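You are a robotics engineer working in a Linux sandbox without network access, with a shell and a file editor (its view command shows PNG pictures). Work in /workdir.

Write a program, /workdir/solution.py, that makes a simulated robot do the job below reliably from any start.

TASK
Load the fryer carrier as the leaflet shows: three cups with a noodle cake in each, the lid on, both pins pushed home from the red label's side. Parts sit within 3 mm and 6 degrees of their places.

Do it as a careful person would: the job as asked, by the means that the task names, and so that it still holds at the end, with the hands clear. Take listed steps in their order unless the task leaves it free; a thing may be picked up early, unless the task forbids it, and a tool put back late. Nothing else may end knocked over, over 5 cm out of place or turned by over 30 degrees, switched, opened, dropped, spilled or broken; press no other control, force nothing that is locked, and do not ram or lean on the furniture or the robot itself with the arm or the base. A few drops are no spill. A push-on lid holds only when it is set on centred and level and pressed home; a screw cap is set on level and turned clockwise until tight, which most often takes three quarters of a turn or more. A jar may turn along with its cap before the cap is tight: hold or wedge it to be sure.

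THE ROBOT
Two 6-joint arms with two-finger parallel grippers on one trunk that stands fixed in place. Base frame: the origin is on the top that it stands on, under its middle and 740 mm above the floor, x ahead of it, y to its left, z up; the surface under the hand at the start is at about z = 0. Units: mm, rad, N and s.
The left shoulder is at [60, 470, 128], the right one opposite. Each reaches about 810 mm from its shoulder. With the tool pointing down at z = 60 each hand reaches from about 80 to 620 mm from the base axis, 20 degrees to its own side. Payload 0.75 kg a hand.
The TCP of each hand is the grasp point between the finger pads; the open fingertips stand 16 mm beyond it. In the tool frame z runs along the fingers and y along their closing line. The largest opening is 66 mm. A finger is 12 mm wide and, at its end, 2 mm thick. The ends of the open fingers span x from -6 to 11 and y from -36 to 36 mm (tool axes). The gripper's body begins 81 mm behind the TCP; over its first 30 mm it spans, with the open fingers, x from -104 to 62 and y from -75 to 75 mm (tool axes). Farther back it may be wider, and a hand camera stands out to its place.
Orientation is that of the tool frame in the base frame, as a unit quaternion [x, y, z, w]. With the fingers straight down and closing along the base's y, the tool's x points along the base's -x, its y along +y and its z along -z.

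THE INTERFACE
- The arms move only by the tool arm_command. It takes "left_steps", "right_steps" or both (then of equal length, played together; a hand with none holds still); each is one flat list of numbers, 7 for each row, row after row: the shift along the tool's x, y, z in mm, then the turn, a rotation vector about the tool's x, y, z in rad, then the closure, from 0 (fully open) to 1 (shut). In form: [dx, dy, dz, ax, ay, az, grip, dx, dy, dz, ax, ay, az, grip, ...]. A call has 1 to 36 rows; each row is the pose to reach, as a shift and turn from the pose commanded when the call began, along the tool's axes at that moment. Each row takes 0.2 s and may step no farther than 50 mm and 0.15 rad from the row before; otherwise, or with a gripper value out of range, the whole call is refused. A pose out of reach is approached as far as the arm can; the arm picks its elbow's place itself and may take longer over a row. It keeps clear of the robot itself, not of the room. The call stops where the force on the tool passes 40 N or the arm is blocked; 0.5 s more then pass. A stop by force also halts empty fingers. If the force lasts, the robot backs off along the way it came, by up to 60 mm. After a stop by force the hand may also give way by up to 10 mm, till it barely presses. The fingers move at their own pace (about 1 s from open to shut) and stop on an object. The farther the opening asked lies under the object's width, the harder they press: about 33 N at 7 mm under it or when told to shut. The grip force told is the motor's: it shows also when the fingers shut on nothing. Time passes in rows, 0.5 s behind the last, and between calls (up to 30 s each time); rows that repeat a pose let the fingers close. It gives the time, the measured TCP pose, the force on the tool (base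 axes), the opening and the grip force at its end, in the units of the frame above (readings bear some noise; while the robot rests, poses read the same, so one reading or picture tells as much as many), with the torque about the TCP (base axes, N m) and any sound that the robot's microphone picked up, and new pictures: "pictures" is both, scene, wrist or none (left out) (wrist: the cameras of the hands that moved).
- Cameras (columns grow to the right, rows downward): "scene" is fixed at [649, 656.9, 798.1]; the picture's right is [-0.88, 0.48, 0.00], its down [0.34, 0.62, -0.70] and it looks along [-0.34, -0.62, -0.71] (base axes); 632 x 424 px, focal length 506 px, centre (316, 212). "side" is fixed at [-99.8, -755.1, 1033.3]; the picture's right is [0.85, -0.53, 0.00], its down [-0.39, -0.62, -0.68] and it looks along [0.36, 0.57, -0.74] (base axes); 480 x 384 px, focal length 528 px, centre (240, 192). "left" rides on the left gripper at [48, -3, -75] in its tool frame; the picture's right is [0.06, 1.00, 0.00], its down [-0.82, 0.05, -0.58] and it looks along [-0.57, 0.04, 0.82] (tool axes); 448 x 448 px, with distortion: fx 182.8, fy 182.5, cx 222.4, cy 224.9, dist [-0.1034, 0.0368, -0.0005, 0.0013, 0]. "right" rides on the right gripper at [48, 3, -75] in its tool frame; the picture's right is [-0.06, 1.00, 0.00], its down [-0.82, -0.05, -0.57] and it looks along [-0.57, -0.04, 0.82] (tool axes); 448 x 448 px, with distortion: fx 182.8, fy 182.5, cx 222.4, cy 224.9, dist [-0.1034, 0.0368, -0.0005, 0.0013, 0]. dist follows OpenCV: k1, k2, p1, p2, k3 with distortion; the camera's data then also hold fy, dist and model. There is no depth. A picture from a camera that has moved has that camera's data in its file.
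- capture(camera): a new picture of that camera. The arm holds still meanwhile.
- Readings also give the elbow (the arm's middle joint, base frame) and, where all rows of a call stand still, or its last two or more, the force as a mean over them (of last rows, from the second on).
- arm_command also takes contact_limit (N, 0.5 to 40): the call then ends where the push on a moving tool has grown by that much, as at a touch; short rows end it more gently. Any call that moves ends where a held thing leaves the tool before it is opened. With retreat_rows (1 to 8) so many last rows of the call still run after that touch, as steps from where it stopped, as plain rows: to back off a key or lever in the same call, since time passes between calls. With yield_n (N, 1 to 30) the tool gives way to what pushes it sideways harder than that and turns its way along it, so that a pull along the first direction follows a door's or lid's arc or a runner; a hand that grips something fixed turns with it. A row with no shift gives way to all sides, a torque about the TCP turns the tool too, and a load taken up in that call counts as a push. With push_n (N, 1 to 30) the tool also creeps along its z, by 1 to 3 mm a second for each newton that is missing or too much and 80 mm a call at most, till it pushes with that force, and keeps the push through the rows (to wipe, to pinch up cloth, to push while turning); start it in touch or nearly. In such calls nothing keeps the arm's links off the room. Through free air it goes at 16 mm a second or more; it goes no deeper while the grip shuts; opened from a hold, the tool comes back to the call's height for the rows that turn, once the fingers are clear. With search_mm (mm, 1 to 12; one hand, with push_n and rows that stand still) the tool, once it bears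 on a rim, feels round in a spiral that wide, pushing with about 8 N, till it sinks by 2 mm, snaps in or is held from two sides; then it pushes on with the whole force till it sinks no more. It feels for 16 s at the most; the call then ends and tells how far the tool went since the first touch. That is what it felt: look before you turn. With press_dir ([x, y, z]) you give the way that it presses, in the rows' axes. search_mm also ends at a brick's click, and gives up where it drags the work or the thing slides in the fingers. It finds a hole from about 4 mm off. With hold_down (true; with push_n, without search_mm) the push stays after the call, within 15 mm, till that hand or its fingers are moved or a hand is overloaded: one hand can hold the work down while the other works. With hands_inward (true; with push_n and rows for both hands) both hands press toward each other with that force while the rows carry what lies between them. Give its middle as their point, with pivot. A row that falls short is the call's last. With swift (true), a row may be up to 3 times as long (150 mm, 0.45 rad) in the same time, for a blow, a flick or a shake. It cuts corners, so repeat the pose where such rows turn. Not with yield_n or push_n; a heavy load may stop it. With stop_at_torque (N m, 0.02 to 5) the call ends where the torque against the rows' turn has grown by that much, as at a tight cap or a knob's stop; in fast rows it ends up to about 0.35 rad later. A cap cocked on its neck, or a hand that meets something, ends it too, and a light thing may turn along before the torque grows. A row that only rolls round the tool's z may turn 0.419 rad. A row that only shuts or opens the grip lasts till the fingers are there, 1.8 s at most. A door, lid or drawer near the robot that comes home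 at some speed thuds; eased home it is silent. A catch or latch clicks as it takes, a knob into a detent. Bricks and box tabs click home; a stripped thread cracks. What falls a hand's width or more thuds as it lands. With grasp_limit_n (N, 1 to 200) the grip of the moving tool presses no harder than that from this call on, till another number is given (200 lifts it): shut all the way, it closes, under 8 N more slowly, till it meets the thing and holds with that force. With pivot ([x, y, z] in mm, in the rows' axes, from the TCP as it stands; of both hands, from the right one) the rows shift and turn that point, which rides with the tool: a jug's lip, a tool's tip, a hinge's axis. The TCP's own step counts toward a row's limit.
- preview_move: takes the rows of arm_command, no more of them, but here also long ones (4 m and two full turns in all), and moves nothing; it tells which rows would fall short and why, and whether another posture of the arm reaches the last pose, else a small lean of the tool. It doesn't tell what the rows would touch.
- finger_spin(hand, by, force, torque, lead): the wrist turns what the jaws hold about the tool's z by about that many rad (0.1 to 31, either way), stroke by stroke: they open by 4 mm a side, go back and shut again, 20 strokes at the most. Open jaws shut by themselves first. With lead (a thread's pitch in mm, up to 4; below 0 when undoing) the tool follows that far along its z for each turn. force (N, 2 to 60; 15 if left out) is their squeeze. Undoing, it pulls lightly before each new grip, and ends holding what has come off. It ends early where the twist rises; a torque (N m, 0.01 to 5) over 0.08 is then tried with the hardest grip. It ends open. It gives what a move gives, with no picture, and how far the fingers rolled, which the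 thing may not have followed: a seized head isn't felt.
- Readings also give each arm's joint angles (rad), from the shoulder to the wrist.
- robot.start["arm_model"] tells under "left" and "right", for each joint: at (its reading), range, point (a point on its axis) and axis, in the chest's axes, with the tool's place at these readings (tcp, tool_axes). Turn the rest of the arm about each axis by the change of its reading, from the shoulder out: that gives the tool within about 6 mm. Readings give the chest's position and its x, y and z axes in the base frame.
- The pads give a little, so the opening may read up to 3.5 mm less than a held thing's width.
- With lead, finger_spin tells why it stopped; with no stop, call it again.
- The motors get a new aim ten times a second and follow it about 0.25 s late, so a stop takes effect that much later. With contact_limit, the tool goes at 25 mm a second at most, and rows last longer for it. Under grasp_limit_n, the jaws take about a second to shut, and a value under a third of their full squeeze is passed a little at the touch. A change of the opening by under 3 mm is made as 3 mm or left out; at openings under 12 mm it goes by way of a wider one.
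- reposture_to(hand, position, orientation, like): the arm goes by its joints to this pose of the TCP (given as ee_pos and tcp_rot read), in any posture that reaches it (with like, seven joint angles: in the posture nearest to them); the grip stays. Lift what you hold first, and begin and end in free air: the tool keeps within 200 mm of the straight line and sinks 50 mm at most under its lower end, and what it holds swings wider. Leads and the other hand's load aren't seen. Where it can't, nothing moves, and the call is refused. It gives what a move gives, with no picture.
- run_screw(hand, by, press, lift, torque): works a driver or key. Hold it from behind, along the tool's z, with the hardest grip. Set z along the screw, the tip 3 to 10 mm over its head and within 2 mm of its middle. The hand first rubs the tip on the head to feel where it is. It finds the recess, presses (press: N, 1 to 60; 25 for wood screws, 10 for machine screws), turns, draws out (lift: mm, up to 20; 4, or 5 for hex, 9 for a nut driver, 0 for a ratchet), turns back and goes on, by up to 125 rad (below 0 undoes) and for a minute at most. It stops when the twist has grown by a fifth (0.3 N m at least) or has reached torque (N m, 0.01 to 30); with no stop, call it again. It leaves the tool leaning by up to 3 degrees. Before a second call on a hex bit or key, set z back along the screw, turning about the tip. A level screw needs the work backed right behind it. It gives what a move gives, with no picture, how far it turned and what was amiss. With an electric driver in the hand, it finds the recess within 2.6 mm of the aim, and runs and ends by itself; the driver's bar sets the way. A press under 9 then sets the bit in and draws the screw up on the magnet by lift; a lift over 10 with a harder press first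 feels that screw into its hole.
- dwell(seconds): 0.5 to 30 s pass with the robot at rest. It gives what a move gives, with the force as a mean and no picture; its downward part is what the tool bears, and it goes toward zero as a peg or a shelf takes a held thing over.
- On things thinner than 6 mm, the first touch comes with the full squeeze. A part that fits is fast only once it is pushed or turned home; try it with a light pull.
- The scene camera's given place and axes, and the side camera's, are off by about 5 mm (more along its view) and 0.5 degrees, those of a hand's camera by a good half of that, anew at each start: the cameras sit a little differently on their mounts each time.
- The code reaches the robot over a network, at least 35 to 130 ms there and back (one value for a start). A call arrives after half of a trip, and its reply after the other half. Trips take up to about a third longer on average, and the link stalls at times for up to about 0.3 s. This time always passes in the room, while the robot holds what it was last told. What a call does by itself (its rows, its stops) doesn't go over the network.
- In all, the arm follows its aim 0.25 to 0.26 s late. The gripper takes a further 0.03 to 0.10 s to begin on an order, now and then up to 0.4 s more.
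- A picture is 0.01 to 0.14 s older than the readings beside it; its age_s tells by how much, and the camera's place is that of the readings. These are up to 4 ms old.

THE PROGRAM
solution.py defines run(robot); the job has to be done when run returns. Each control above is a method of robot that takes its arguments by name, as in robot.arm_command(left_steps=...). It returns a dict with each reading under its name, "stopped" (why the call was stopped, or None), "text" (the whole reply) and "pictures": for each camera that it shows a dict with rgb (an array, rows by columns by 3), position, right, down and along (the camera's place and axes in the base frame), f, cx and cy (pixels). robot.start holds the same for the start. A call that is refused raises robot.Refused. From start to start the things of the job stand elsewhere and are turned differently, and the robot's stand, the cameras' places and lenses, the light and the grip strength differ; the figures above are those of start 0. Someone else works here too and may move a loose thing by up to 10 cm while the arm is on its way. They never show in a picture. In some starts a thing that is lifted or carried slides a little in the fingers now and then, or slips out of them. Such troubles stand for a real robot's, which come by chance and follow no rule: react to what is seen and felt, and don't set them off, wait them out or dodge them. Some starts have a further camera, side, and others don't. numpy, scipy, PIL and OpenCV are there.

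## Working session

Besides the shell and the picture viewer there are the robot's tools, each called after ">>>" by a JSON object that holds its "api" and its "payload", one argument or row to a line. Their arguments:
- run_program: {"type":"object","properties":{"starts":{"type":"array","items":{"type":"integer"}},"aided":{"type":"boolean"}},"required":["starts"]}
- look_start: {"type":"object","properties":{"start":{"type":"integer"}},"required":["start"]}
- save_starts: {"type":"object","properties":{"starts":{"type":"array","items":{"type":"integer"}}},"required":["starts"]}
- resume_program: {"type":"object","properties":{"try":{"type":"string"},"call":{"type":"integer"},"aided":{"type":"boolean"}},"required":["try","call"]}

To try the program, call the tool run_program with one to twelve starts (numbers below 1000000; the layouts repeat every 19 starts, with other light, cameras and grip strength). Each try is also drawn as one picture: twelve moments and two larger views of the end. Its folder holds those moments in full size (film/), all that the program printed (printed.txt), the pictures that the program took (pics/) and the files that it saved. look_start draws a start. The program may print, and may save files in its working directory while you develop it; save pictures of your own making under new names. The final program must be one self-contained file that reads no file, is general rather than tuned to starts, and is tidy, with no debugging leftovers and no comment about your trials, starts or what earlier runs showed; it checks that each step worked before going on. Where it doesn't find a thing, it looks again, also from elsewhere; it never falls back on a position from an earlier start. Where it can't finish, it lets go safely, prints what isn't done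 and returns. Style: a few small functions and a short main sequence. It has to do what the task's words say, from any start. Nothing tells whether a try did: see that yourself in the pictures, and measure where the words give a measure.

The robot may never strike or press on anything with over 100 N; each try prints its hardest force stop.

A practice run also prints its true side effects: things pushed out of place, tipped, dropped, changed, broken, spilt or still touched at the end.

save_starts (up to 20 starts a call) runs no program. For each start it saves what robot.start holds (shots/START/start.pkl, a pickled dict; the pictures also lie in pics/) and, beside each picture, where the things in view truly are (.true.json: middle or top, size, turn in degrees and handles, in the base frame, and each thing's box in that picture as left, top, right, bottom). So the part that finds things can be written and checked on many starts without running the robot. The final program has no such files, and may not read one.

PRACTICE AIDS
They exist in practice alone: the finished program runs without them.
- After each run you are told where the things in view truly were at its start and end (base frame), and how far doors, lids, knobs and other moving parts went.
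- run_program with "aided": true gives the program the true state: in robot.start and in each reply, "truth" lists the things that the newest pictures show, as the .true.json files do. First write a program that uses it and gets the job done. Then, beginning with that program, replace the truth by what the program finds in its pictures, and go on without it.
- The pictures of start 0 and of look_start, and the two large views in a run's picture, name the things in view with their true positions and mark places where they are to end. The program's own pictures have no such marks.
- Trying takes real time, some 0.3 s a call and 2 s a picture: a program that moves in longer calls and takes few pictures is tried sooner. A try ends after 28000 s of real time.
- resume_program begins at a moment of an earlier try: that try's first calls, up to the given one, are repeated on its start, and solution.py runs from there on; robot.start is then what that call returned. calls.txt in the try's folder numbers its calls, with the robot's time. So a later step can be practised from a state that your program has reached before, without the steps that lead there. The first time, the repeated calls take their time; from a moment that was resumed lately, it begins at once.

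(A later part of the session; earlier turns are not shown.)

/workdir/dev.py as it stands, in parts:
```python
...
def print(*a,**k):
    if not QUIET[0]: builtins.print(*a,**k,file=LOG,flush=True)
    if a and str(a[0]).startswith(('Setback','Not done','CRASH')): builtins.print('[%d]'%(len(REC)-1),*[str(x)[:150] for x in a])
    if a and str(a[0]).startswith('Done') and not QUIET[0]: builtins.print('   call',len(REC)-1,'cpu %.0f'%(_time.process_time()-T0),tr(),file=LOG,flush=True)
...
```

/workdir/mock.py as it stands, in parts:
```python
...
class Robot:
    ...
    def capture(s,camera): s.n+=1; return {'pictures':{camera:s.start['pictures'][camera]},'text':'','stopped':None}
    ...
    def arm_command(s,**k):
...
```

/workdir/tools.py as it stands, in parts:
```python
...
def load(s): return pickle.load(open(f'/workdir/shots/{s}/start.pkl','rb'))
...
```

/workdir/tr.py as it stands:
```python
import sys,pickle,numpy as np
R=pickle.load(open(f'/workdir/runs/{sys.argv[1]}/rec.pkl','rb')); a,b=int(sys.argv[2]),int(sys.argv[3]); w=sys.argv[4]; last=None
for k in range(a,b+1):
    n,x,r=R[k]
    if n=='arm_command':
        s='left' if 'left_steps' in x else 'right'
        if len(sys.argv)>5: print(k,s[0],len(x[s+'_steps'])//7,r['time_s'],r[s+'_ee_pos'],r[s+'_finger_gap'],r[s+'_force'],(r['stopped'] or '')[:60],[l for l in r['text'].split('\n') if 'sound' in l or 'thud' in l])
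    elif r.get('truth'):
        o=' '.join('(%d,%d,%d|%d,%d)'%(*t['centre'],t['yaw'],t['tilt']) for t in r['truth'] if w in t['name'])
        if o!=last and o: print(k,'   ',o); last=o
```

```bash
cd /workdir && python3 tr.py 028_start90 396 412 noodle v; python3 - <<'E'
import pickle,glob
for d in sorted(glob.glob('/workdir/runs/02[6-8]*/rec.pkl')):
    R=pickle.load(open(d,'rb'))
    for k,(n,x,r) in enumerate(R):
        if n=='arm_command' and x.get('grasp_limit_n')==4:
            s='left' if 'left_steps' in x else 'right'
            nxt=next((q[2] for q in R[k+1:] if q[0]=='arm_command'),r)
            print(d[14:25],k,s,'ask %.0f'%(66*(1-x[s+'_steps'][-1])),r[s+'_finger_gap'],r[s+'_finger_force'],(r['stopped'] or '')[:60],'| next',nxt[s+'_finger_gap'],nxt[s+'_finger_force'],(nxt['stopped'] or '')[:60])
E
```

```text
396 r 22 713.2 [204.5, -255.5, 162.9] 66.0 [5.0, 7.9, 3.4]  []
397 r 4 714.6 [204.4, -255.6, 162.9] 66.0 [4.4, 6.4, 4.0]  []
398     (144,-152,22|-84,0) (205,-252,22|-45,0) (314,4,30|3,0)
399 r 6 716.6 [204.8, -257.0, 81.3] 66.0 [0.4, 0.0, 6.7]  []
401 r 3 718.1 [203.6, -256.0, 65.7] 66.0 [1.5, -1.1, 6.8]  []
402 r 5 719.7 [203.4, -255.4, 45.2] 66.0 [-1.0, 1.2, 7.3]  []
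403 r 3 720.8 [204.5, -256.4, 40.1] 66.0 [-0.7, 1.3, 7.1]  []
404 r 4 724.0 [204.8, -257.5, 38.3] 42.2 [-1.8, -3.6, -0.3] stopped in row 4 (right hand): the held thing left the tool; []
405     (144,-152,22|-84,0) (206,-253,22|-45,0) (314,4,30|3,0)
406 r 7 725.3 [205.9, -255.5, 42.9] 42.4 [1.1, -0.5, 6.2] stopped in row 2 (right hand): the held thing left the tool; []
407     (144,-152,22|-84,0) (208,-248,22|-41,0) (314,4,30|3,0)
408 r 12 728.3 [206.1, -256.2, 198.2] 41.6 [2.1, 2.1, -6.6]  []
409     (144,-152,22|-84,0) (205,-252,22|-41,0) (314,4,30|3,0)
410 r 4 731.0 [205.4, -256.8, 197.9] 65.6 [0.3, -2.6, -3.8]  []
027_start86 155 right ask 42 41.9 0.3 stopped in row 4 (right hand): the held thing left the tool; | next 41.9 1.2 
027_start86 193 right ask 42 41.9 1.3 stopped in row 4 (right hand): the held thing left the tool; | next 41.9 1.4 
027_start86 228 left ask 46 45.9 0.6 stopped in row 4 (left hand): the held thing left the tool;  | next 45.8 0.4 
028_start90 304 right ask 42 42.0 1.5 stopped in row 4 (right hand): the held thing left the tool; | next 42.0 1.5 
028_start90 377 right ask 42 42.2 1.6 stopped in row 4 (right hand): the held thing left the tool; | next 42.2 1.2 
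028_start90 404 right ask 42 42.2 0.4 stopped in row 4 (right hand): the held thing left the tool; | next 42.4 0.1 stopped in row 2 (right hand): the held thing left the tool;
028_start90 431 right ask 42 40.6 3.6 stopped in row 4 (right hand): the held thing left the tool; | next 40.2 2.6 
028_start91 264 right ask 42 40.4 2.9 stopped in row 4 (right hand): the held thing left the tool; | next 40.4 2.9 
028_start91 337 right ask 42 40.4 2.9 stopped in row 4 (right hand): the held thing left the tool; | next 40.4 2.5 
028_start91 374 right ask 42 40.4 2.5 stopped in row 4 (right hand): the held thing left the tool; | next 55.2 0.0 
028_start91 438 right ask 42 42.4 1.8 stopped in row 4 (right hand): the held thing left the tool; | next 57.2 0.1 
028_start92 254 right ask 42 42.2 0.7 stopped in row 4 (right hand): the held thing left the tool; | next 42.4 1.4 
028_start92 328 left ask 42 42.2 2.0  | next 41.6 1.2 stopped in row 1 (left hand): the held thing left the tool; 
028_start92 366 left ask 42 42.2 0.6  | next 42.2 1.1 stopped in row 4 (left hand): the held thing left the tool; 
028_start93 249 right ask 42 41.6 0.2 stopped in row 4 (right hand): the held thing left the tool; | next 42.4 1.7 
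028_start95 193 right ask 42 41.8 1.0 stopped in row 4 (right hand): the held thing left the tool; | next 41.8 1.0 
028_start96 233 right ask 42 42.4 1.2 stopped in row 4 (right hand): the held thing left the tool; | next 41.6 0.8 
028_start96 332 right ask 42 42.4 1.5  | next 42.0 1.3 stopped in row 4 (right hand): the held thing left the tool;
028_start96 367 right ask 42 41.6 0.6 stopped in row 3 (right hand): the held thing left the tool; | next 56.8 0.0 
028_start96 403 right ask 42 41.6 1.1 stopped in row 4 (right hand): the held thing left the tool; | next 41.6 1.1 
```

```bash
cd /workdir && cat ex2.py; for r in 018 019 020 021 022 023 024; do echo == $r; ls runs/${r}_start86 | tr '\n' ' '; echo; cut -c1-260 runs/${r}_start86/printed.txt | head -14; done
```

```text
LOG=[]
def tool(yaw,tilt=0):
    return Rot.from_euler('z',yaw,degrees=True).as_matrix()@np.diag([-1.,1,-1])@Rot.from_euler('y',-tilt,degrees=True).as_matrix()
class B:
    def __init__(s,robot):
        s.robot=robot; s.r=robot.start; LOG.append(('start',None,s.r)); s.C={h:frame(s.r[h+'_ee_pos'],tool(0)) for h in('left','right')}; s.K={h:Kin(s.r,h) for h in s.C}
    def go(s,h,T,pics=None,grip=0,hold=1):
        D=inv(s.C[h])@T; d=D[:3,3]; w=Rot.from_matrix(D[:3,:3]).as_rotvec()
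        n=int(max(2,np.ceil(np.linalg.norm(d)/25),np.ceil(np.linalg.norm(w)/.12)))
        rows=[[*(d*t),*(w*t),grip] for t in np.r_[np.arange(1,n+1)/n,[1]*hold]]
        s.r=s.robot.arm_command(**{h+'_steps':[float(x) for r in rows for x in r]},**({'pictures':pics} if pics else {}))
        s.C[h]=T; LOG.append((h,T,s.r))
        if s.r['stopped']: print(s.r['stopped'])
def run(robot):
    b=B(robot); rng=np.random.default_rng(1)
    tr=robot.start['truth']; c=[t for t in tr if t['name']=='fryer carrier'][0]
    a=np.radians(c['yaw']+90); c0=np.array(c['centre'][:2])-75*np.array([np.cos(a),np.sin(a)])
    b.go('right',frame([300,-470,250],tool(0)))
    for h,sg in (('left',1),('right',-1)):
        K=b.K[h]; sh=np.array([60,470*sg])
        b.go(h,frame([*(c0+[0,60*sg]),170],tool(0)),'wrist')
        for i in range(12):
            p=c0+[rng.uniform(-50,50),sg*rng.uniform(0,150)]; v=p-sh; p=sh+v*min(1,555/np.linalg.norm(v))
            b.go(h,frame([*p,rng.uniform(125,200)],tool(rng.uniform(-90,30)*sg,rng.uniform(-8,15))),'wrist')
        p=c0+[10,70*sg]; v=p-sh; p=sh+v*min(1,530/np.linalg.norm(v)); T0=frame([*p,160],tool(0)); b.go(h,T0)
        q0=K.ik(T0,np.array(b.r[h+'_joint angles'])[J])
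        if h=='left':
          for j in range(6):
            for k in (-1,1):
                q=q0.copy(); q[j]+=k*(.06 if j<3 else .12); b.go(h,K.fk(q)); b.go(h,T0,'wrist')
        for t in tr:
            if h=='left' and ('cup' in t['name'] or 'lid' in t['name'] or 'pin' in t['name']):
                p=np.array(t['centre'][:2]); v=p-sh
                if 150<np.linalg.norm(v)<570 and np.linalg.norm(p)>200:
                    b.go(h,frame([*p,220],tool(0))); b.go(h,frame([*p,120],tool(0)),'wrist'); b.go(h,frame([*p,220],tool(0)))
        for i in range(25):
            r=rng.uniform(220,570); a=-sg*rng.uniform(0,.9); 
            T=frame([*(sh+r*np.array([np.cos(a),np.sin(a)])),rng.uniform(130,220)],tool(rng.uniform(-60,60)))
            if T[0,3]>430 and T[1,3]<200: continue
            b.go(h,T)
            for k in range(3):
                T=frame(T[:3,3]+rng.normal(0,7,3),rot(rng.normal(0,.01,3))@T[:3,:3]); b.go(h,T)
            if i<4: b.go(h,T); 
        b.go(h,frame([300,470*sg,250],tool(0)))
        for g in (.2,.4,.6,.8,.95,0): b.go(h,b.C[h],'wrist',grip=g,hold=3)
    pickle.dump(LOG,open('log.pkl','wb'))
== 018
calls.txt film.png printed.txt solution.py 
65.6 0.0
== 019
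calls.txt film.png printed.txt solution.py 
65.6 0.0
== 020
calls.txt film film.png printed.txt solution.py 
ask 50.0 {}: 376.4 49.6/0.0  49.6/0.1  49.6/0.2
ask 46.0 {}: 379.9 45.6/0.1  45.6/0.1  45.6/0.0
ask 43.0 {}: 383.8 42.9/1.2  42.9/0.8  42.9/0.4
ask 40.0 {}: 387.6 39.5/2.3  39.5/1.9  39.5/2.2
ask 37.0 {}: 391.4 37.0/0.9  37.0/0.5  37.0/0.7
ask 50.0 {}: 394.7 49.9/0.2  49.9/0.1  49.9/0.1
ask 44.5 {}: 397.9 44.0/0.0  44.0/0.1  44.0/0.1
ask 41.5 {}: 401.4 41.0/0.1  41.0/0.1  41.0/0.1
ask 38.5 {}: 404.9 38.2/0.5  38.2/0.5  38.2/0.3
ask 66.0 {}: 408.3 65.9/0.0  65.9/0.1  65.9/0.0
ask 39.0 {}: 411.8 39.0/0.1  39.0/0.7  39.0/0.4
ask 66.0 {}: 415.2 65.9/0.1  65.9/0.0  65.9/0.0
ask 39.0 {'grasp_limit_n': 3}: 419.6 39.2/0.6  39.2/0.1  39.2/0.0
ask 66.0 {'grasp_limit_n': 3}: 423.0 65.9/0.0  65.9/0.1  65.9/0.0
== 021
calls.txt film film.png pics printed.txt solution.py 
ask 0.0 {'grasp_limit_n': 1}: 378.7 38.2/6.6  35.4/9.8  34.9/3.4  35.4/3.8
ask 0.0 {'grasp_limit_n': 1}: 387.1 36.5/2.5  36.5/2.3  36.5/2.6  36.5/2.5
ask 0.0 {'grasp_limit_n': 1}: 395.2 40.6/0.9  40.6/0.7  38.6/2.1  38.6/1.3
ask 0.0 {'grasp_limit_n': 1}: 403.4 35.4/7.5  34.4/4.1  35.0/3.5  35.2/3.6
ask 41.0 {'grasp_limit_n': 2}: 411.4 41.0/0.2  41.0/0.8  41.0/0.8  41.0/0.4
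ask 41.0 {'grasp_limit_n': 2}: 419.5 40.8/0.5  40.6/0.5  40.6/0.6  40.6/0.3
ask 41.0 {'grasp_limit_n': 2}: 426.8 39.4/1.1  39.4/1.1  39.4/0.9  39.4/1.4
ask 41.0 {'grasp_limit_n': 2}: 435.1 40.6/0.4  40.8/0.8  40.8/0.8  40.8/0.3
ask 41.0 {'grasp_limit_n': 2}: 441.6 41.0/0.7  41.0/0.7  41.0/0.7  41.0/0.9
ask 41.0 {'grasp_limit_n': 2}: 447.9 41.3/1.0  41.3/0.5  41.3/1.0  41.3/0.9
['stopped', 'text', 'taken', 'pictures']
== 022
calls.txt film film.png printed.txt solution.py 
39.4/2.6>39.4/2.5  40.8/1.3>40.8/1.4  39.0/2.3>39.0/2.3  40.6/1.6>40.6/2.1  39.8/1.8>39.8/1.7  39.8/1.5>39.8/2.3  40.2/2.0>40.2/2.4  40.6/1.5>40.6/1.4  41.3/1.2>40.8/8.5  40.3/0.3>40.3/0.7  
39.8/1.4>39.8/0.4  39.8/0.9>39.8/1.1  39.8/1.0>39.8/1.1  40.8/0.0>40.3/0.9  39.8/1.0>39.8/1.2  39.8/0.9>39.8/0.9  39.8/1.3>39.8/0.6  40.0/1.2>40.0/1.3  41.1/0.2>40.5/0.6  40.6/0.7>40.6/0.5  
== 023
calls.txt film film.png printed.txt solution.py 
40.5/2.0>40.3/2.2  38.6/2.5>38.6/3.3  40.3/2.0>40.3/2.0  39.8/0.1>40.2/0.9  39.4/1.2>39.4/1.1  39.4/0.0>39.4/0.9  39.4/1.4>39.4/1.5  39.4/0.9>39.4/0.8  39.8/0.7>39.8/0.4  39.2/0.6>39.2/0.8  39.4/0.8>39.5/0.9  39.4/1.0>39.4/1.8  39.4/1.0>39.4/1.0  39.4/0.5>39.4
== 024
calls.txt film film.png printed.txt solution.py 
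41.6>41.6/1.4 42.2>42.2/1.0 42.4>42.2/0.9 41.9>42.1/1.4 42.2>42.2/1.4 42.2>42.2/0.9 42.2>42.2/0.8 42.2>42.4/1.3 42.2>42.2/0.5 42.2>42.2/0.8 42.2>42.2/0.5 41.4>41.4/0.2 41.8>41.8/1.5 41.9>41.9/1.1 42.1>42.2/0.7 42.2>42.2/0.3 42.2>42.2/0.8 42.1>41.9/1.0 42.1>42.
```

```bash
cd /workdir && for r in runs/017*; do grep -A14 "PICK.*cake" $r/log.txt | grep fingers | tr '\n' ' '; echo; done; grep -h "held thing" runs/01[3-7]*/log.txt | cut -c1-100
```

```text
  fingers [150] left 0 40.6 2.2   fingers [175] left 0 41.1 2.2   fingers [202] right 0 41.9 1.2 
  fingers [151] right 0 38.7 6.1   fingers [176] right 0 39.1 0.3   fingers [200] right 0 38.1 1.2 
  fingers [183] right 0 39.0 8.5   fingers [210] right 0 38.6 0.9   fingers [237] right 0 39.5 2.5 
  fingers [152] right 0 39.4 1.9   fingers [177] left 0 39.1 2.6   fingers [203] left 0 37.4 8.2 
  fingers [152] right 0 37.8 10.6   fingers [177] right 0 37.4 5.1   fingers [209] right 0 37.3 13.8 
  fingers [155] right 0 38.3 2.0   fingers [185] right 0 39.6 10.1   fingers [211] right 0 40.3 3.4 
  fingers [155] right 0 37.4 5.5   fingers [179] right 0 38.3 2.9   fingers [203] right 0 37.1 0.8 
  fingers [152] right 0 41.6 1.8   fingers [180] right 0 41.6 2.3   fingers [206] right 0 40.9 1.9   fingers [227] left 0 39.9 2.8 
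   [246] ['stopped in row 4 (left hand): the held thing left the tool; the commanded pose is now the
Setback: the left arm stopped in row 4 (left hand): the held thing left the tool; the commanded pose
   [460] ['stopped in row 3 (left hand): the held thing left the tool; the commanded pose is now the
Setback: the left arm stopped in row 3 (left hand): the held thing left the tool; the commanded pose
   [287] ['heard: thud', 'stopped in row 5 (left hand): the held thing left the tool; the commanded 
Setback: the left arm stopped in row 5 (left hand): the held thing left the tool; the commanded pose
   [629] ['stopped in row 6 (right hand): the held thing left the tool; the commanded pose is now th
Setback: the right arm stopped in row 6 (right hand): the held thing left the tool; the commanded po
   [172] ['stopped in row 4 (left hand): the held thing left the tool; the commanded pose is now the
Setback: the left arm stopped in row 4 (left hand): the held thing left the tool; the commanded pose
   [145] ['stopped in row 7 (left hand): the held thing left the tool; the commanded pose is now the
Setback: the left arm stopped in row 7 (left hand): the held thing left the tool; the commanded pose
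   [265] ['stopped in row 7 (left hand): the held thing left the tool; the commanded pose is now the
Setback: the left arm stopped in row 7 (left hand): the held thing left the tool; the commanded pose
```

```bash
cd /workdir && cat runs/024_start86/solution.py; echo ----; cat runs/023_start86/solution.py; echo; head -3 runs/024_start86/calls.txt; grep -n "resum\|---" runs/024_start86/calls.txt | head; cat runs/023_start86/printed.txt; sed -n 148,156p runs/024_start86/calls.txt | cut -c1-200
```

```text
def run(robot):
    def g(o,n=1,**k):
        r=robot.arm_command(right_steps=[0,0,0,0,0,0,1-o/66]*n,**k)
        s='%.1f'%(r['right_finger_gap'])
        if o<47:
            r=robot.arm_command(right_steps=[0,0,-.3,0,0,0,1-o/66]*3+[0,0,0,0,0,0,1-o/66]*3); s+='>%.1f/%.1f'%(r['right_finger_gap'],r['right_finger_force'])
            print(s,end=' ')
    for _ in range(50):
        g(42,4,grasp_limit_n=4); g(66,2,grasp_limit_n=200)
----
def run(robot):
    def g(o,n=1,**k):
        r=robot.arm_command(right_steps=[0,0,0,0,0,0,1-o/66]*n,**k)
        s='%.1f/%.1f'%(r['right_finger_gap'],r['right_finger_force'])
        if o<47:
            r=robot.arm_command(right_steps=[0,0,0,0,0,0,1-o/66]*3); s+='>%.1f/%.1f'%(r['right_finger_gap'],r['right_finger_force'])
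            print(s,end='  ')
    for _ in range(24):
        g(40,4,grasp_limit_n=4); g(66,2,grasp_limit_n=200)

1 4.1 s arm_command
2 8.7 s arm_command
3 8.8 s capture
40.5/2.0>40.3/2.2  38.6/2.5>38.6/3.3  40.3/2.0>40.3/2.0  39.8/0.1>40.2/0.9  39.4/1.2>39.4/1.1  39.4/0.0>39.4/0.9  39.4/1.4>39.4/1.5  39.4/0.9>39.4/0.8  39.8/0.7>39.8/0.4  39.2/0.6>39.2/0.8  39.4/0.8>39.5/0.9  39.4/1.0>39.4/1.8  39.4/1.0>39.4/1.0  39.4/0.5>39.4/1.2  39.4/1.0>39.4/0.7  39.8/0.3>39.8/0.8  39.4/0.8>39.4/1.4  39.4/1.5>39.4/1.1  39.4/1.1>39.4/0.8  39.4/0.4>39.4/0.8  39.4/1.3>39.4/1.1  39.5/1.4>39.5/0.8  39.4/1.4>39.4/1.4  39.4/0.8>39.4/1.0  148 287.4 s capture
149 288.8 s arm_command
150 290.4 s arm_command
151 291.6 s arm_command
152 294.9 s arm_command
153 295.0 s capture
154 297.3 s arm_command
155 298.8 s arm_command
156 302.4 s arm_command
```

```bash
cd /workdir && cat > solution.py <<'E'
def run(robot):
    def g(o,n=1,**k):
        r=robot.arm_command(right_steps=[0,0,0,0,0,0,1-o/66]*n,**k)
        return '%.1f/%.1f%s'%(r['right_finger_gap'],r['right_finger_force'],'!' if r['stopped'] else '')
    for _ in range(45):
        g(47,3,grasp_limit_n=200); a=g(43.5,2); b=g(40,2)
        r=robot.arm_command(right_steps=[0,0,-.3,0,0,0,1-40/66]*3+[0,0,0,0,0,0,1-40/66]*3)
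        print(a+'>'+b+('L' if r['stopped'] else ''),end=' ')
        g(60,2)
E
```

```text
(no output)
```

>>> {"api": "resume_program", "payload": {
  "try": "017_start86",
  "call": 151,
  "aided": true
}}

```text
start 86: the program ran to its end; ended at 596 s after 225 calls; force stops 0; side effects: carrier cake broken; picture: runs/030_start86/film.png
truly, at the start (base frame, mm): fryer carrier middle [350.0, 48.0, 43.0], turned -88.0 degrees; perforated steel cup middle [425.0, 314.0, 23.0], turned -74.0 degrees; small noodle cake middle [246.0, -173.0, 22.0], turned -97.0 degrees; perforated steel cup middle [539.0, 281.0, 23.0], turned 0.0 degrees; small noodle cake middle [302.0, -255.0, 22.0], turned -57.0 degrees; perforated steel cup middle [331.0, 247.0, 23.0], turned -12.0 degrees; small noodle cake middle [375.0, -189.0, 22.0], turned -17.0 degrees; carrier lid middle [242.0, 452.0, 16.0], turned 47.0 degrees; brass locking pin middle [195.0, 228.0, 9.0], turned 100.0 degrees; brass locking pin middle [171.0, 84.0, 9.0], turned 137.0 degrees; white cake dish middle [306.0, -218.0, 8.0], turned -97.0 degrees; leaflet middle [598.0, -235.0, 133.0], turned -87.0 degrees
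truly, at the end (base frame, mm): fryer carrier middle [350.0, 48.0, 43.0], turned -88.0 degrees; perforated steel cup middle [275.0, 45.0, 31.0], turned -118.0 degrees; small noodle cake middle [246.0, -174.0, 22.0], turned -100.0 degrees; perforated steel cup middle [277.0, -23.0, 31.0], turned -44.0 degrees; small noodle cake middle [302.0, -255.0, 22.0], turned -57.0 degrees; perforated steel cup middle [273.0, 113.0, 31.0], turned 19.0 degrees; small noodle cake middle [375.0, -189.0, 22.0], turned -17.0 degrees; carrier lid middle [242.0, 452.0, 16.0], turned 47.0 degrees; brass locking pin middle [195.0, 228.0, 9.0], turned 100.0 degrees; brass locking pin middle [171.0, 84.0, 9.0], turned 137.0 degrees; white cake dish middle [306.0, -218.0, 8.0], turned -97.0 degrees; leaflet middle [598.0, -235.0, 133.0], turned -87.0 degrees
43.2/0.6!>40.5/1.0! 43.5/0.1>39.8/0.7! 43.8/0.1>40.2/1.3L 43.0/0.1>41.3/0.9! 43.0/0.0>38.9/0.8! 43.8/0.1>40.2/0.6 43.2/0.1>39.2/0.9! 43.2/0.0>39.2/1.4! 43.2/0.0>39.0/1.0! 43.0/0.1>40.3/0.9 43.4/0.1>39.0/0.3! 43.0/0.1>40.3/0.6 43.2/0.0>39.0/0.9! 43.0/0.1>40.2/1.0 43.2/0.0>39.0/1.6! 43.8/0.0>40.2/1.0L 43.0/0.1>37.4/2.9! 43.0/0.0>39.2/1.7! 43.2/0.0>39.0/1.4! 43.0/0.0>40.3/1.0 43.2/0.0>39.0/1.2! 44.0/0.1>40.3/1.0 43.2/0.0>39.2/1.4! 43.2/0.1>40.2/0.3! 43.4/0.3>39.0/1.0! 43.0/0.1>41.0/0.9! 43.0/0.0>39.0/1.1! 43.8/0.1>40.2/1.0L 43.0/0.1>39.0/1.1! 44.0/0.1>40.2/1.1L 43.2/0.0>39.2/1.4! 43.2/0.1>39.0/1.3! 43.0/0.0>41.3/0.1! 43.4/0.2>39.2/1.0! 43.2/0.1>39.0/1.6! 43.0/0.1>41.3/0.0! 43.0/0.1>39.0/1.2! 43.8/0.0>40.0/1.1! 44.0/0.0>40.3/0.4 43.2/0.0>39.0/1.5! 43.0/0.0>40.3/0.0! 43.5/0.1>39.8/1.0! 43.7/0.1>40.2/0.7L 44.0/0.1>40.3/0.8 43.2/0.0>39.4/0.8!
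```

```bash
cd /workdir && grep -h "heard" runs/01[3-7]*/log.txt runs/02*/log.txt | sed 's/.*heard/heard/' | cut -c1-30 | sort | uniq -c; grep -n heard runs/017_start86/log.txt; cat runs/022_start86/solution.py runs/021_start86/solution.py; for r in runs/017*; do echo -n "$r "; grep -A14 "PICK.*cake" $r/log.txt | grep fingers | tr '\n' ' '; echo; done; ls runs | wc -l; grep -c "Done: cake" runs/0[01]*/log.txt | awk -F: '{s+=$2} END {print s}'
```

```text
      1 heard: thud', 'stopped in row 
      3 heard: thud']
      1 heard: thud, thud, thud']
def run(robot):
    def g(o,n=1,**k):
        r=robot.arm_command(right_steps=[0,0,0,0,0,0,1-o/66]*n,**k)
        s='%.1f/%.1f'%(r['right_finger_gap'],r['right_finger_force'])
        if o<47:
            r=robot.arm_command(right_steps=[0,0,0,0,0,0,1-o/66]*3); s+='>%.1f/%.1f'%(r['right_finger_gap'],r['right_finger_force'])
            print(s,end='  ')
    for _ in range(10):
        g(48,2); g(40.5,4)
    print()
    for _ in range(10):
        g(48,2); g(40.5,4,grasp_limit_n=4)
    print(); g(66,2,grasp_limit_n=200)
def run(robot):
    def g(o,n=1,**k):
        r=robot.arm_command(right_steps=[0,0,0,0,0,0,1-o/66]*n,**k)
        s='ask %.1f %s: %.1f %.1f/%.1f'%(o,k,r['time_s'],r['right_finger_gap'],r['right_finger_force'])
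        for _ in range(3 if o<47 else 0):
            r=robot.dwell(seconds=0.5); s+='  %.1f/%.1f'%(r['right_finger_gap'],r['right_finger_force'])
        if o<47: print(s)
    for _ in range(4):
        g(0,4,grasp_limit_n=1); g(66,2)
    for _ in range(3):
        g(41,4,grasp_limit_n=2); g(66,2)
    for _ in range(3):
        g(50,2); g(41,4,grasp_limit_n=2)
    r=robot.capture(camera='right'); print([k for k in r])
runs/017_start78   fingers [150] left 0 40.6 2.2   fingers [175] left 0 41.1 2.2   fingers [202] right 0 41.9 1.2 
runs/017_start80   fingers [151] right 0 38.7 6.1   fingers [176] right 0 39.1 0.3   fingers [200] right 0 38.1 1.2 
runs/017_start84   fingers [183] right 0 39.0 8.5   fingers [210] right 0 38.6 0.9   fingers [237] right 0 39.5 2.5 
runs/017_start85   fingers [152] right 0 39.4 1.9   fingers [177] left 0 39.1 2.6   fingers [203] left 0 37.4 8.2 
runs/017_start86   fingers [152] right 0 37.8 10.6   fingers [177] right 0 37.4 5.1   fingers [209] right 0 37.3 13.8 
runs/017_start87   fingers [155] right 0 38.3 2.0   fingers [185] right 0 39.6 10.1   fingers [211] right 0 40.3 3.4 
runs/017_start88   fingers [155] right 0 37.4 5.5   fingers [179] right 0 38.3 2.9   fingers [203] right 0 37.1 0.8 
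runs/017_start89   fingers [152] right 0 41.6 1.8   fingers [180] right 0 41.6 2.3   fingers [206] right 0 40.9 1.9   fingers [227] left 0 39.9 2.8 
81
74
```

```bash
cd /workdir && cat > solution.py <<'E'
def run(robot):
    def g(o,n=1,**k):
        r=robot.arm_command(right_steps=[0,0,0,0,0,0,1-o/66]*n,**k)
        print('%.0f:%.1f/%.1f%s'%(o,r['right_finger_gap'],r['right_finger_force'],'!' if r['stopped'] else ''),end=' ')
    def t():
        r=robot.capture(camera='right'); print([{k:v for k,v in t.items() if k not in('name','box')} for t in r['truth'] if 'noodle' in t['name'] and t['centre'][0]<270])
    t(); g(46,3,grasp_limit_n=200); g(43,2); g(43,5); t(); g(40,2); g(40,5); g(40,30); t(); g(60,2); t(); g(46,3); g(43,2); g(43,5); g(60,2); g(45,3); g(42,2); g(42,5);g(60,2); g(44,3); g(41,2); g(41,5); g(60,3); t()
E
```

```text
(no output)
```

>>> {"api": "resume_program", "payload": {
  "try": "017_start86",
  "call": 151,
  "aided": true
}}

```text
start 86: the program ran to its end; ended at 327 s after 24 calls; force stops 0; side effects: none; picture: runs/031_start86/film.png
truly, at the start (base frame, mm): fryer carrier middle [350.0, 48.0, 43.0], turned -88.0 degrees; perforated steel cup middle [425.0, 314.0, 23.0], turned -74.0 degrees; small noodle cake middle [246.0, -173.0, 22.0], turned -97.0 degrees; perforated steel cup middle [539.0, 281.0, 23.0], turned 0.0 degrees; small noodle cake middle [302.0, -255.0, 22.0], turned -57.0 degrees; perforated steel cup middle [331.0, 247.0, 23.0], turned -12.0 degrees; small noodle cake middle [375.0, -189.0, 22.0], turned -17.0 degrees; carrier lid middle [242.0, 452.0, 16.0], turned 47.0 degrees; brass locking pin middle [195.0, 228.0, 9.0], turned 100.0 degrees; brass locking pin middle [171.0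, 84.0, 9.0], turned 137.0 degrees; white cake dish middle [306.0, -218.0, 8.0], turned -97.0 degrees; leaflet middle [598.0, -235.0, 133.0], turned -87.0 degrees
truly, at the end (base frame, mm): fryer carrier middle [350.0, 48.0, 43.0], turned -88.0 degrees; perforated steel cup middle [275.0, 45.0, 31.0], turned -118.0 degrees; small noodle cake middle [247.0, -171.0, 22.0], turned -102.0 degrees; perforated steel cup middle [277.0, -23.0, 31.0], turned -44.0 degrees; small noodle cake middle [302.0, -255.0, 22.0], turned -57.0 degrees; perforated steel cup middle [273.0, 113.0, 31.0], turned 19.0 degrees; small noodle cake middle [375.0, -189.0, 22.0], turned -17.0 degrees; carrier lid middle [242.0, 452.0, 16.0], turned 47.0 degrees; brass locking pin middle [195.0, 228.0, 9.0], turned 100.0 degrees; brass locking pin middle [171.0, 84.0, 9.0], turned 137.0 degrees; white cake dish middle [306.0, -218.0, 8.0], turned -97.0 degrees; leaflet middle [598.0, -235.0, 133.0], turned -87.0 degrees
[{'centre': [246.0, -173.0, 22.0], 'size': [46.0, 46.0, 36.0], 'yaw': -97.0, 'tilt': 0, 'foot_top_z': [4.0, 40.0]}]
46:46.1/0.0 43:42.4/0.8! 43:42.4/0.9 [{'centre': [246.0, -173.0, 22.0], 'size': [46.0, 46.0, 36.0], 'yaw': -97.0, 'tilt': 0, 'foot_top_z': [4.0, 40.0]}]
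40:40.2/2.8! 40:40.2/2.0 40:40.2/2.3 [{'centre': [246.0, -173.0, 22.0], 'size': [46.0, 46.0, 36.0], 'yaw': -96.0, 'tilt': 0, 'foot_top_z': [4.0, 40.0]}]
60:60.2/0.0 [{'centre': [246.0, -173.0, 22.0], 'size': [46.0, 46.0, 36.0], 'yaw': -97.0, 'tilt': 0, 'foot_top_z': [4.0, 40.0]}]
46:46.1/0.2 43:42.6/1.0! 43:42.6/0.7 60:59.5/0.0 45:44.6/1.1 42:41.3/1.4! 42:41.3/1.6 60:60.2/0.0 44:44.3/0.6! 41:41.3/0.6! 41:41.3/0.6 60:60.3/0.0 [{'centre': [247.0, -171.0, 22.0], 'size': [46.0, 46.0, 36.0], 'yaw': -102.0, 'tilt': 0, 'foot_top_z': [4.0, 40.0]}]
```

```bash
cd /workdir && cat > solution.py <<'E'
import numpy as np
from scipy.spatial.transform import Rotation
def run(robot):
    R=Rotation.from_quat(robot.start['right_tcp_rot']).as_matrix()
    def g(o,rows,**k):
        r=robot.arm_command(right_steps=[float(x) for p in rows for x in (*(R.T@p),0,0,0,1-o/66)],**k)
        return r,'%.1f/%.1f%s'%(r['right_finger_gap'],r['right_finger_force'],'!' if r['stopped'] else '')
    def t():
        r=robot.capture(camera='right'); return [(*map(int,t['centre']),t['tilt']) for t in r['truth'] if 'noodle' in t['name'] and t['centre'][0]<280]
    Z=[(0,0,0)]; p0=np.array(robot.start['right_ee_pos'])
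    for ask in [42]*4+[43]*4+[44]*4+[45]*2:
        _,a=g(ask,Z*4,grasp_limit_n=4); r,b=g(ask,[(0,0,z) for z in (5,10,15,20,25)]); c=t()
        r,d=g(ask,[(0,y,0) for y in (5,15,15,0,-15,-15,0,15,15,0,-15,-15,0,15,15,0,0)]*2); r,_=g(ask,Z*30); print(ask,a,b,c,d,t(),r['right_ee_pos'][2])
        for _ in range(3):
            e=p0-r['right_ee_pos']; r,_=g(ask,[e*s for s in (.3,.6,.9,1)])
        g(60,Z*2,grasp_limit_n=200)
E
```

```text
(no output)
```

>>> {"api": "resume_program", "payload": {
  "try": "017_start86",
  "call": 151,
  "aided": true
}}

```text
start 86: the program ran to its end; ended at 631 s after 140 calls; force stops 0; side effects: carrier cake broken; picture: runs/032_start86/film.png
truly, at the start (base frame, mm): fryer carrier middle [350.0, 48.0, 43.0], turned -88.0 degrees; perforated steel cup middle [425.0, 314.0, 23.0], turned -74.0 degrees; small noodle cake middle [246.0, -173.0, 22.0], turned -97.0 degrees; perforated steel cup middle [539.0, 281.0, 23.0], turned 0.0 degrees; small noodle cake middle [302.0, -255.0, 22.0], turned -57.0 degrees; perforated steel cup middle [331.0, 247.0, 23.0], turned -12.0 degrees; small noodle cake middle [375.0, -189.0, 22.0], turned -17.0 degrees; carrier lid middle [242.0, 452.0, 16.0], turned 47.0 degrees; brass locking pin middle [195.0, 228.0, 9.0], turned 100.0 degrees; brass locking pin middle [171.0, 84.0, 9.0], turned 137.0 degrees; white cake dish middle [306.0, -218.0, 8.0], turned -97.0 degrees; leaflet middle [598.0, -235.0, 133.0], turned -87.0 degrees
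truly, at the end (base frame, mm): fryer carrier middle [350.0, 48.0, 43.0], turned -88.0 degrees; perforated steel cup middle [275.0, 45.0, 31.0], turned -118.0 degrees; small noodle cake middle [232.0, -215.0, 17.0], turned -107.0 degrees; perforated steel cup middle [277.0, -23.0, 31.0], turned -44.0 degrees; small noodle cake middle [302.0, -255.0, 22.0], turned -57.0 degrees; perforated steel cup middle [273.0, 113.0, 31.0], turned 19.0 degrees; small noodle cake middle [375.0, -188.0, 22.0], turned -17.0 degrees; carrier lid middle [242.0, 452.0, 16.0], turned 47.0 degrees; brass locking pin middle [195.0, 228.0, 9.0], turned 100.0 degrees; brass locking pin middle [171.0, 84.0, 9.0], turned 137.0 degrees; white cake dish middle [306.0, -217.0, 8.0], turned -97.0 degrees; leaflet middle [598.0, -235.0, 133.0], turned -87.0 degrees
42 43.4/0.4! 42.2/1.2 [(243, -178, 22, 0)] 41.9/0.1 [(243, -177, 22, 0)] 60.3
42 46.4/5.3 41.0/1.3 [(239, -182, 19, 9)] 40.8/0.0 [(241, -197, 17, 0)] 49.8
42 42.2/0.9 42.1/0.1 [(241, -202, 16, 0)] 42.1/0.1 [(241, -202, 17, 0)] 54.9
42 42.2/0.0 42.2/0.2 [(238, -209, 16, 0)] 42.2/0.2 [(238, -209, 17, 0)] 53.8
43 44.3/0.2 44.3/0.0 [(233, -214, 17, 0)] 44.3/0.0 [(233, -214, 17, 0)] 55.9
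43 44.3/0.1 44.3/0.1 [(233, -214, 17, 0)] 44.3/0.0 [(233, -214, 17, 0)] 56.8
43 42.2/0.0 42.2/0.0 [(233, -214, 17, 0)] 42.2/0.1 [(233, -214, 17, 0)] 57.0
43 42.9/0.1 42.9/0.1 [(232, -215, 17, 0)] 42.9/0.0 [(232, -215, 17, 0)] 56.1
44 45.0/0.0 45.0/0.1 [(232, -215, 17, 0)] 45.0/0.1 [(232, -215, 17, 0)] 55.3
44 43.8/0.0 43.8/0.2 [(232, -215, 17, 0)] 43.8/0.0 [(232, -215, 17, 0)] 56.8
44 43.8/0.2 43.8/0.0 [(232, -215, 17, 0)] 43.8/0.1 [(232, -215, 17, 0)] 55.4
44 43.8/0.0 43.8/0.0 [(232, -215, 17, 0)] 43.8/0.0 [(232, -215, 17, 0)] 56.0
45 45.6/0.0 45.6/0.1 [(232, -215, 17, 0)] 45.6/0.0 [(232, -215, 17, 0)] 55.1
45 46.6/0.1 46.6/0.0 [(232, -215, 17, 0)] 46.6/0.1 [(232, -215, 17, 0)] 55.9
```

```bash
cd /workdir && cat > gx.py <<'E'
def run(robot):
    def g(o,n=1,**k):
        r=robot.arm_command(right_steps=[0,0,0,0,0,0,1-o/66]*n,**k)
        if o<50: print('%.0f:%.1f/%.1f%s'%(o,r['right_finger_gap'],r['right_finger_force'],'!' if r['stopped'] else ''),end=' ')
    def t():
        r=robot.capture(camera='right'); print([list(t.values()) for t in r['truth'] if 'cake' in t['name'] and t['centre'][0]<270])
E
cat gx.py - > solution.py <<'E'
    t(); g(46,3,grasp_limit_n=200)
    for o in (43,40,37,34,31): g(o,2); g(o,3); t()
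    g(60,2); t()
    for o in (46,43,40,37): g(o,2); g(o,3)
    g(66,2); t()
E
```

```text
(no output)
```

>>> {"api": "resume_program", "payload": {
  "try": "017_start86",
  "call": 151,
  "aided": true
}}

```text
start 86: the program ran to its end; ended at 321 s after 29 calls; force stops 0; side effects: carrier cake broken; picture: runs/033_start86/film.png
truly, at the start (base frame, mm): fryer carrier middle [350.0, 48.0, 43.0], turned -88.0 degrees; perforated steel cup middle [425.0, 314.0, 23.0], turned -74.0 degrees; small noodle cake middle [246.0, -173.0, 22.0], turned -97.0 degrees; perforated steel cup middle [539.0, 281.0, 23.0], turned 0.0 degrees; small noodle cake middle [302.0, -255.0, 22.0], turned -57.0 degrees; perforated steel cup middle [331.0, 247.0, 23.0], turned -12.0 degrees; small noodle cake middle [375.0, -189.0, 22.0], turned -17.0 degrees; carrier lid middle [242.0, 452.0, 16.0], turned 47.0 degrees; brass locking pin middle [195.0, 228.0, 9.0], turned 100.0 degrees; brass locking pin middle [171.0, 84.0, 9.0], turned 137.0 degrees; white cake dish middle [306.0, -218.0, 8.0], turned -97.0 degrees; leaflet middle [598.0, -235.0, 133.0], turned -87.0 degrees
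truly, at the end (base frame, mm): fryer carrier middle [350.0, 48.0, 43.0], turned -88.0 degrees; perforated steel cup middle [275.0, 45.0, 31.0], turned -118.0 degrees; small noodle cake middle [244.0, -174.0, 22.0], turned -101.0 degrees; perforated steel cup middle [277.0, -23.0, 31.0], turned -44.0 degrees; small noodle cake middle [302.0, -255.0, 22.0], turned -57.0 degrees; perforated steel cup middle [273.0, 113.0, 31.0], turned 19.0 degrees; small noodle cake middle [375.0, -189.0, 22.0], turned -17.0 degrees; carrier lid middle [242.0, 452.0, 16.0], turned 47.0 degrees; brass locking pin middle [195.0, 228.0, 9.0], turned 100.0 degrees; brass locking pin middle [171.0, 84.0, 9.0], turned 137.0 degrees; white cake dish middle [306.0, -218.0, 8.0], turned -97.0 degrees; leaflet middle [598.0, -235.0, 133.0], turned -87.0 degrees
[['small noodle cake', [246.0, -173.0, 22.0], [46.0, 46.0, 36.0], -97.0, 0, [4.0, 40.0]]]
46:46.1/0.0 43:42.4/0.8! 43:42.4/0.9 [['small noodle cake', [246.0, -173.0, 22.0], [46.0, 46.0, 36.0], -97.0, 0, [4.0, 40.0]]]
40:40.2/2.8! 40:40.2/2.0 [['small noodle cake', [246.0, -173.0, 22.0], [46.0, 46.0, 36.0], -96.0, 0, [4.0, 40.0]]]
37:37.1/1.9! 37:37.0/1.6 [['small noodle cake', [246.0, -173.0, 22.0], [46.0, 46.0, 36.0], -96.0, 0, [4.0, 40.0]]]
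34:34.1/4.6! 34:34.1/3.7 [['small noodle cake', [245.0, -173.0, 22.0], [46.0, 46.0, 36.0], -95.0, 0, [4.0, 40.0]]]
31:31.8/6.5 31:31.8/6.9 [['small noodle cake', [246.0, -173.0, 22.0], [46.0, 46.0, 36.0], -95.0, 0, [4.0, 40.0]]]
[['small noodle cake', [246.0, -173.0, 22.0], [46.0, 46.0, 36.0], -95.0, 0, [4.0, 40.0]]]
46:45.9/0.1 46:45.9/0.0 43:42.9/0.0 43:42.9/0.0 40:40.2/0.6 40:40.0/0.1 37:36.5/1.7! 37:36.5/1.6 [['small noodle cake', [244.0, -174.0, 22.0], [46.0, 46.0, 36.0], -101.0, 0, [4.0, 40.0]]]
```

```bash
cd /workdir && cat > gx.py <<'E'
def cycles(robot,frm,ask,limit,n):
    def g(o,n=1,**k): return robot.arm_command(right_steps=[0,0,0,0,0,0,1-o/66]*n,**k)
    for _ in range(n):
        g(frm,2,grasp_limit_n=200); a=g(ask,4,grasp_limit_n=limit); b=g(a['right_finger_gap'],4)
        print('%.1f%s%+.1f/%.1f%s'%(a['right_finger_gap'],'!'*bool(a['stopped']),b['right_finger_gap']-a['right_finger_gap'],b['right_finger_force'],'!'*bool(b['stopped'])),end=' ')
E
(cat gx.py; echo "def run(robot): cycles(robot,48,41,200,40)") > solution.py
```

```text
(no output)
```

>>> {"api": "resume_program", "payload": {
  "try": "017_start86",
  "call": 151
}}

```text
start 86: the program ran to its end; ended at 462 s after 120 calls; force stops 0; side effects: carrier cake broken; picture: runs/034_start86/film.png
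truly, at the start (base frame, mm): fryer carrier middle [350.0, 48.0, 43.0], turned -88.0 degrees; perforated steel cup middle [425.0, 314.0, 23.0], turned -74.0 degrees; small noodle cake middle [246.0, -173.0, 22.0], turned -97.0 degrees; perforated steel cup middle [539.0, 281.0, 23.0], turned 0.0 degrees; small noodle cake middle [302.0, -255.0, 22.0], turned -57.0 degrees; perforated steel cup middle [331.0, 247.0, 23.0], turned -12.0 degrees; small noodle cake middle [375.0, -189.0, 22.0], turned -17.0 degrees; carrier lid middle [242.0, 452.0, 16.0], turned 47.0 degrees; brass locking pin middle [195.0, 228.0, 9.0], turned 100.0 degrees; brass locking pin middle [171.0, 84.0, 9.0], turned 137.0 degrees; white cake dish middle [306.0, -218.0, 8.0], turned -97.0 degrees; leaflet middle [598.0, -235.0, 133.0], turned -87.0 degrees
truly, at the end (base frame, mm): fryer carrier middle [350.0, 48.0, 43.0], turned -88.0 degrees; perforated steel cup middle [275.0, 45.0, 31.0], turned -118.0 degrees; small noodle cake middle [242.0, -173.0, 22.0], turned -101.0 degrees; perforated steel cup middle [277.0, -23.0, 31.0], turned -44.0 degrees; small noodle cake middle [302.0, -255.0, 22.0], turned -57.0 degrees; perforated steel cup middle [273.0, 113.0, 31.0], turned 19.0 degrees; small noodle cake middle [375.0, -189.0, 22.0], turned -17.0 degrees; carrier lid middle [242.0, 452.0, 16.0], turned 47.0 degrees; brass locking pin middle [195.0, 228.0, 9.0], turned 100.0 degrees; brass locking pin middle [171.0, 84.0, 9.0], turned 137.0 degrees; white cake dish middle [306.0, -217.0, 8.0], turned -97.0 degrees; leaflet middle [598.0, -235.0, 133.0], turned -87.0 degrees
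41.4+0.0/1.7 39.7!+0.0/2.6 41.1!+0.0/1.4 41.4!-0.1/1.3 40.6!+0.0/1.1 41.0!+0.0/0.6 41.3+0.0/0.7 40.0!+0.0/1.4 41.3+0.0/1.2 40.6!+0.0/1.3 41.1!+0.0/1.6 41.3!-0.2/1.1 40.0!+0.0/1.1 41.3+0.0/0.9 40.0!+0.0/1.5 41.3+0.0/1.1 40.6!+0.0/1.2 41.0!+0.0/1.2 41.3+0.0/1.2 39.8!+0.0/1.4 41.3+0.0/1.2 40.5!+0.0/1.1 40.8!+0.0/0.9 41.1!+0.0/0.5 40.2!-0.2/1.4 36.8!-1.3/1.1! 41.0+0.0/0.0 41.0+0.0/0.0 41.0+0.0/0.2 41.0+0.0/0.0 41.0+0.0/0.0 41.0+0.0/0.0 41.0+0.0/0.0 41.0+0.0/0.1 41.0+0.0/0.1 41.0+0.0/0.1 41.0+0.0/0.1 41.0+0.0/0.0 41.0+0.0/0.0 41.0+0.0/0.0
```

```bash
cd /workdir && (cat gx.py; echo "def run(robot): cycles(robot,66,41,4,40)") > solution.py
```

```text
(no output)
```

>>> {"api": "resume_program", "payload": {
  "try": "017_start86",
  "call": 151
}}

```text
start 86: the program ran to its end; ended at 521 s after 120 calls; force stops 0; side effects: carrier cake is still touched; picture: runs/035_start86/film.png
truly, at the start (base frame, mm): fryer carrier middle [350.0, 48.0, 43.0], turned -88.0 degrees; perforated steel cup middle [425.0, 314.0, 23.0], turned -74.0 degrees; small noodle cake middle [246.0, -173.0, 22.0], turned -97.0 degrees; perforated steel cup middle [539.0, 281.0, 23.0], turned 0.0 degrees; small noodle cake middle [302.0, -255.0, 22.0], turned -57.0 degrees; perforated steel cup middle [331.0, 247.0, 23.0], turned -12.0 degrees; small noodle cake middle [375.0, -189.0, 22.0], turned -17.0 degrees; carrier lid middle [242.0, 452.0, 16.0], turned 47.0 degrees; brass locking pin middle [195.0, 228.0, 9.0], turned 100.0 degrees; brass locking pin middle [171.0, 84.0, 9.0], turned 137.0 degrees; white cake dish middle [306.0, -218.0, 8.0], turned -97.0 degrees; leaflet middle [598.0, -235.0, 133.0], turned -87.0 degrees
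truly, at the end (base frame, mm): fryer carrier middle [350.0, 48.0, 43.0], turned -88.0 degrees; perforated steel cup middle [275.0, 45.0, 31.0], turned -118.0 degrees; small noodle cake middle [246.0, -167.0, 22.0], turned -100.0 degrees; perforated steel cup middle [277.0, -23.0, 31.0], turned -44.0 degrees; small noodle cake middle [302.0, -255.0, 22.0], turned -57.0 degrees; perforated steel cup middle [273.0, 113.0, 31.0], turned 19.0 degrees; small noodle cake middle [375.0, -189.0, 22.0], turned -17.0 degrees; carrier lid middle [242.0, 452.0, 16.0], turned 47.0 degrees; brass locking pin middle [195.0, 228.0, 9.0], turned 100.0 degrees; brass locking pin middle [171.0, 84.0, 9.0], turned 137.0 degrees; white cake dish middle [306.0, -218.0, 8.0], turned -97.0 degrees; leaflet middle [598.0, -235.0, 133.0], turned -87.0 degrees
41.6!+0.3/1.8 41.4!+0.0/0.7 41.0!+0.0/0.7 41.1!+0.0/0.3 41.0!+0.0/1.0 41.4!-0.1/0.8 41.0!+0.0/0.8 40.8!+0.0/1.3 41.4!-0.1/1.2 40.8!+0.0/0.9 41.1!+0.0/1.1 41.4!+0.4/9.6 40.6!+0.0/1.1 41.0!+0.0/1.0 41.3!-0.3/1.0 41.3+0.0/1.4 41.0!-0.2/1.0 41.1!+0.0/1.1 41.3!-0.3/0.9 41.3+0.0/1.3 41.1!-0.1/1.2 41.3+0.0/1.1 41.0!-0.2/1.0 41.1!+0.0/1.0 41.1!-0.1/0.9 41.3+0.0/0.8 40.6!-0.1/1.1 41.0!+0.0/0.3 41.0!+0.3/1.0 40.6!+0.0/1.3 40.3!+0.0/0.6 41.1!-0.1/1.7 39.0!+0.4/2.5! 41.1!-0.1/0.7 41.1!+0.0/1.1 41.0!-0.2/1.1 41.1!+0.0/1.3 40.8!+0.0/1.2 41.1!+0.0/0.6 40.8!+0.0/0.7
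```

```bash
cd /workdir && cat > gy.py <<'E'
import numpy as np
from scipy.spatial.transform import Rotation
def lifts(robot,asks):
    R=Rotation.from_quat(robot.start['right_tcp_rot']).as_matrix()
    def g(o,rows,**k):
        r=robot.arm_command(right_steps=[float(x) for p in rows for x in (*(R.T@p),0,0,0,1-o/66)],**k)
        return r,'%.1f/%.1f%s'%(r['right_finger_gap'],r['right_finger_force'],'!' if r['stopped'] else '')
    def t():
        r=robot.capture(camera='right'); return [(*map(int,t['centre']),t['tilt']) for t in r['truth'] if 'noodle' in t['name'] and t['centre'][0]<280][0]
    Z=[(0,0,0)]; p0=np.array(robot.start['right_ee_pos']); c0=np.array(t()[:3])
    for ask in asks:
        _,a=g(ask,Z*4,grasp_limit_n=4); _,a2=g(ask,Z*3); r,b=g(ask,[(0,0,z) for z in (8,16,24,32,32)]); c=t()
        r,d=g(ask,[(0,y,0) for y in (5,15,15,0,-15,-15,0,15,15,0,-15,-15,0,15,15,0,0)]); c2=t(); print(ask,a,a2,b,(c[:3]-c0-r['right_ee_pos']+p0).round(),c[3],d,c2[2]-c[2])
        o=ask if c2[2]>30 else 66; g(o,Z*2)
        for _ in range(3):
            e=p0-r['right_ee_pos']+(0,0,.5); r,_=g(o,[e*s for s in (.3,.6,.8,.9)])
        r,_=g(66,Z*2,grasp_limit_n=200); p=p0+t()[:3]-c0
        for _ in range(3):
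            e=p-r['right_ee_pos']; r,_=g(66,[e])
E
(cat gy.py; echo "def run(robot): lifts(robot,[41]*10+[42]*4+[43]*3)") > solution.py
```

```text
(no output)
```

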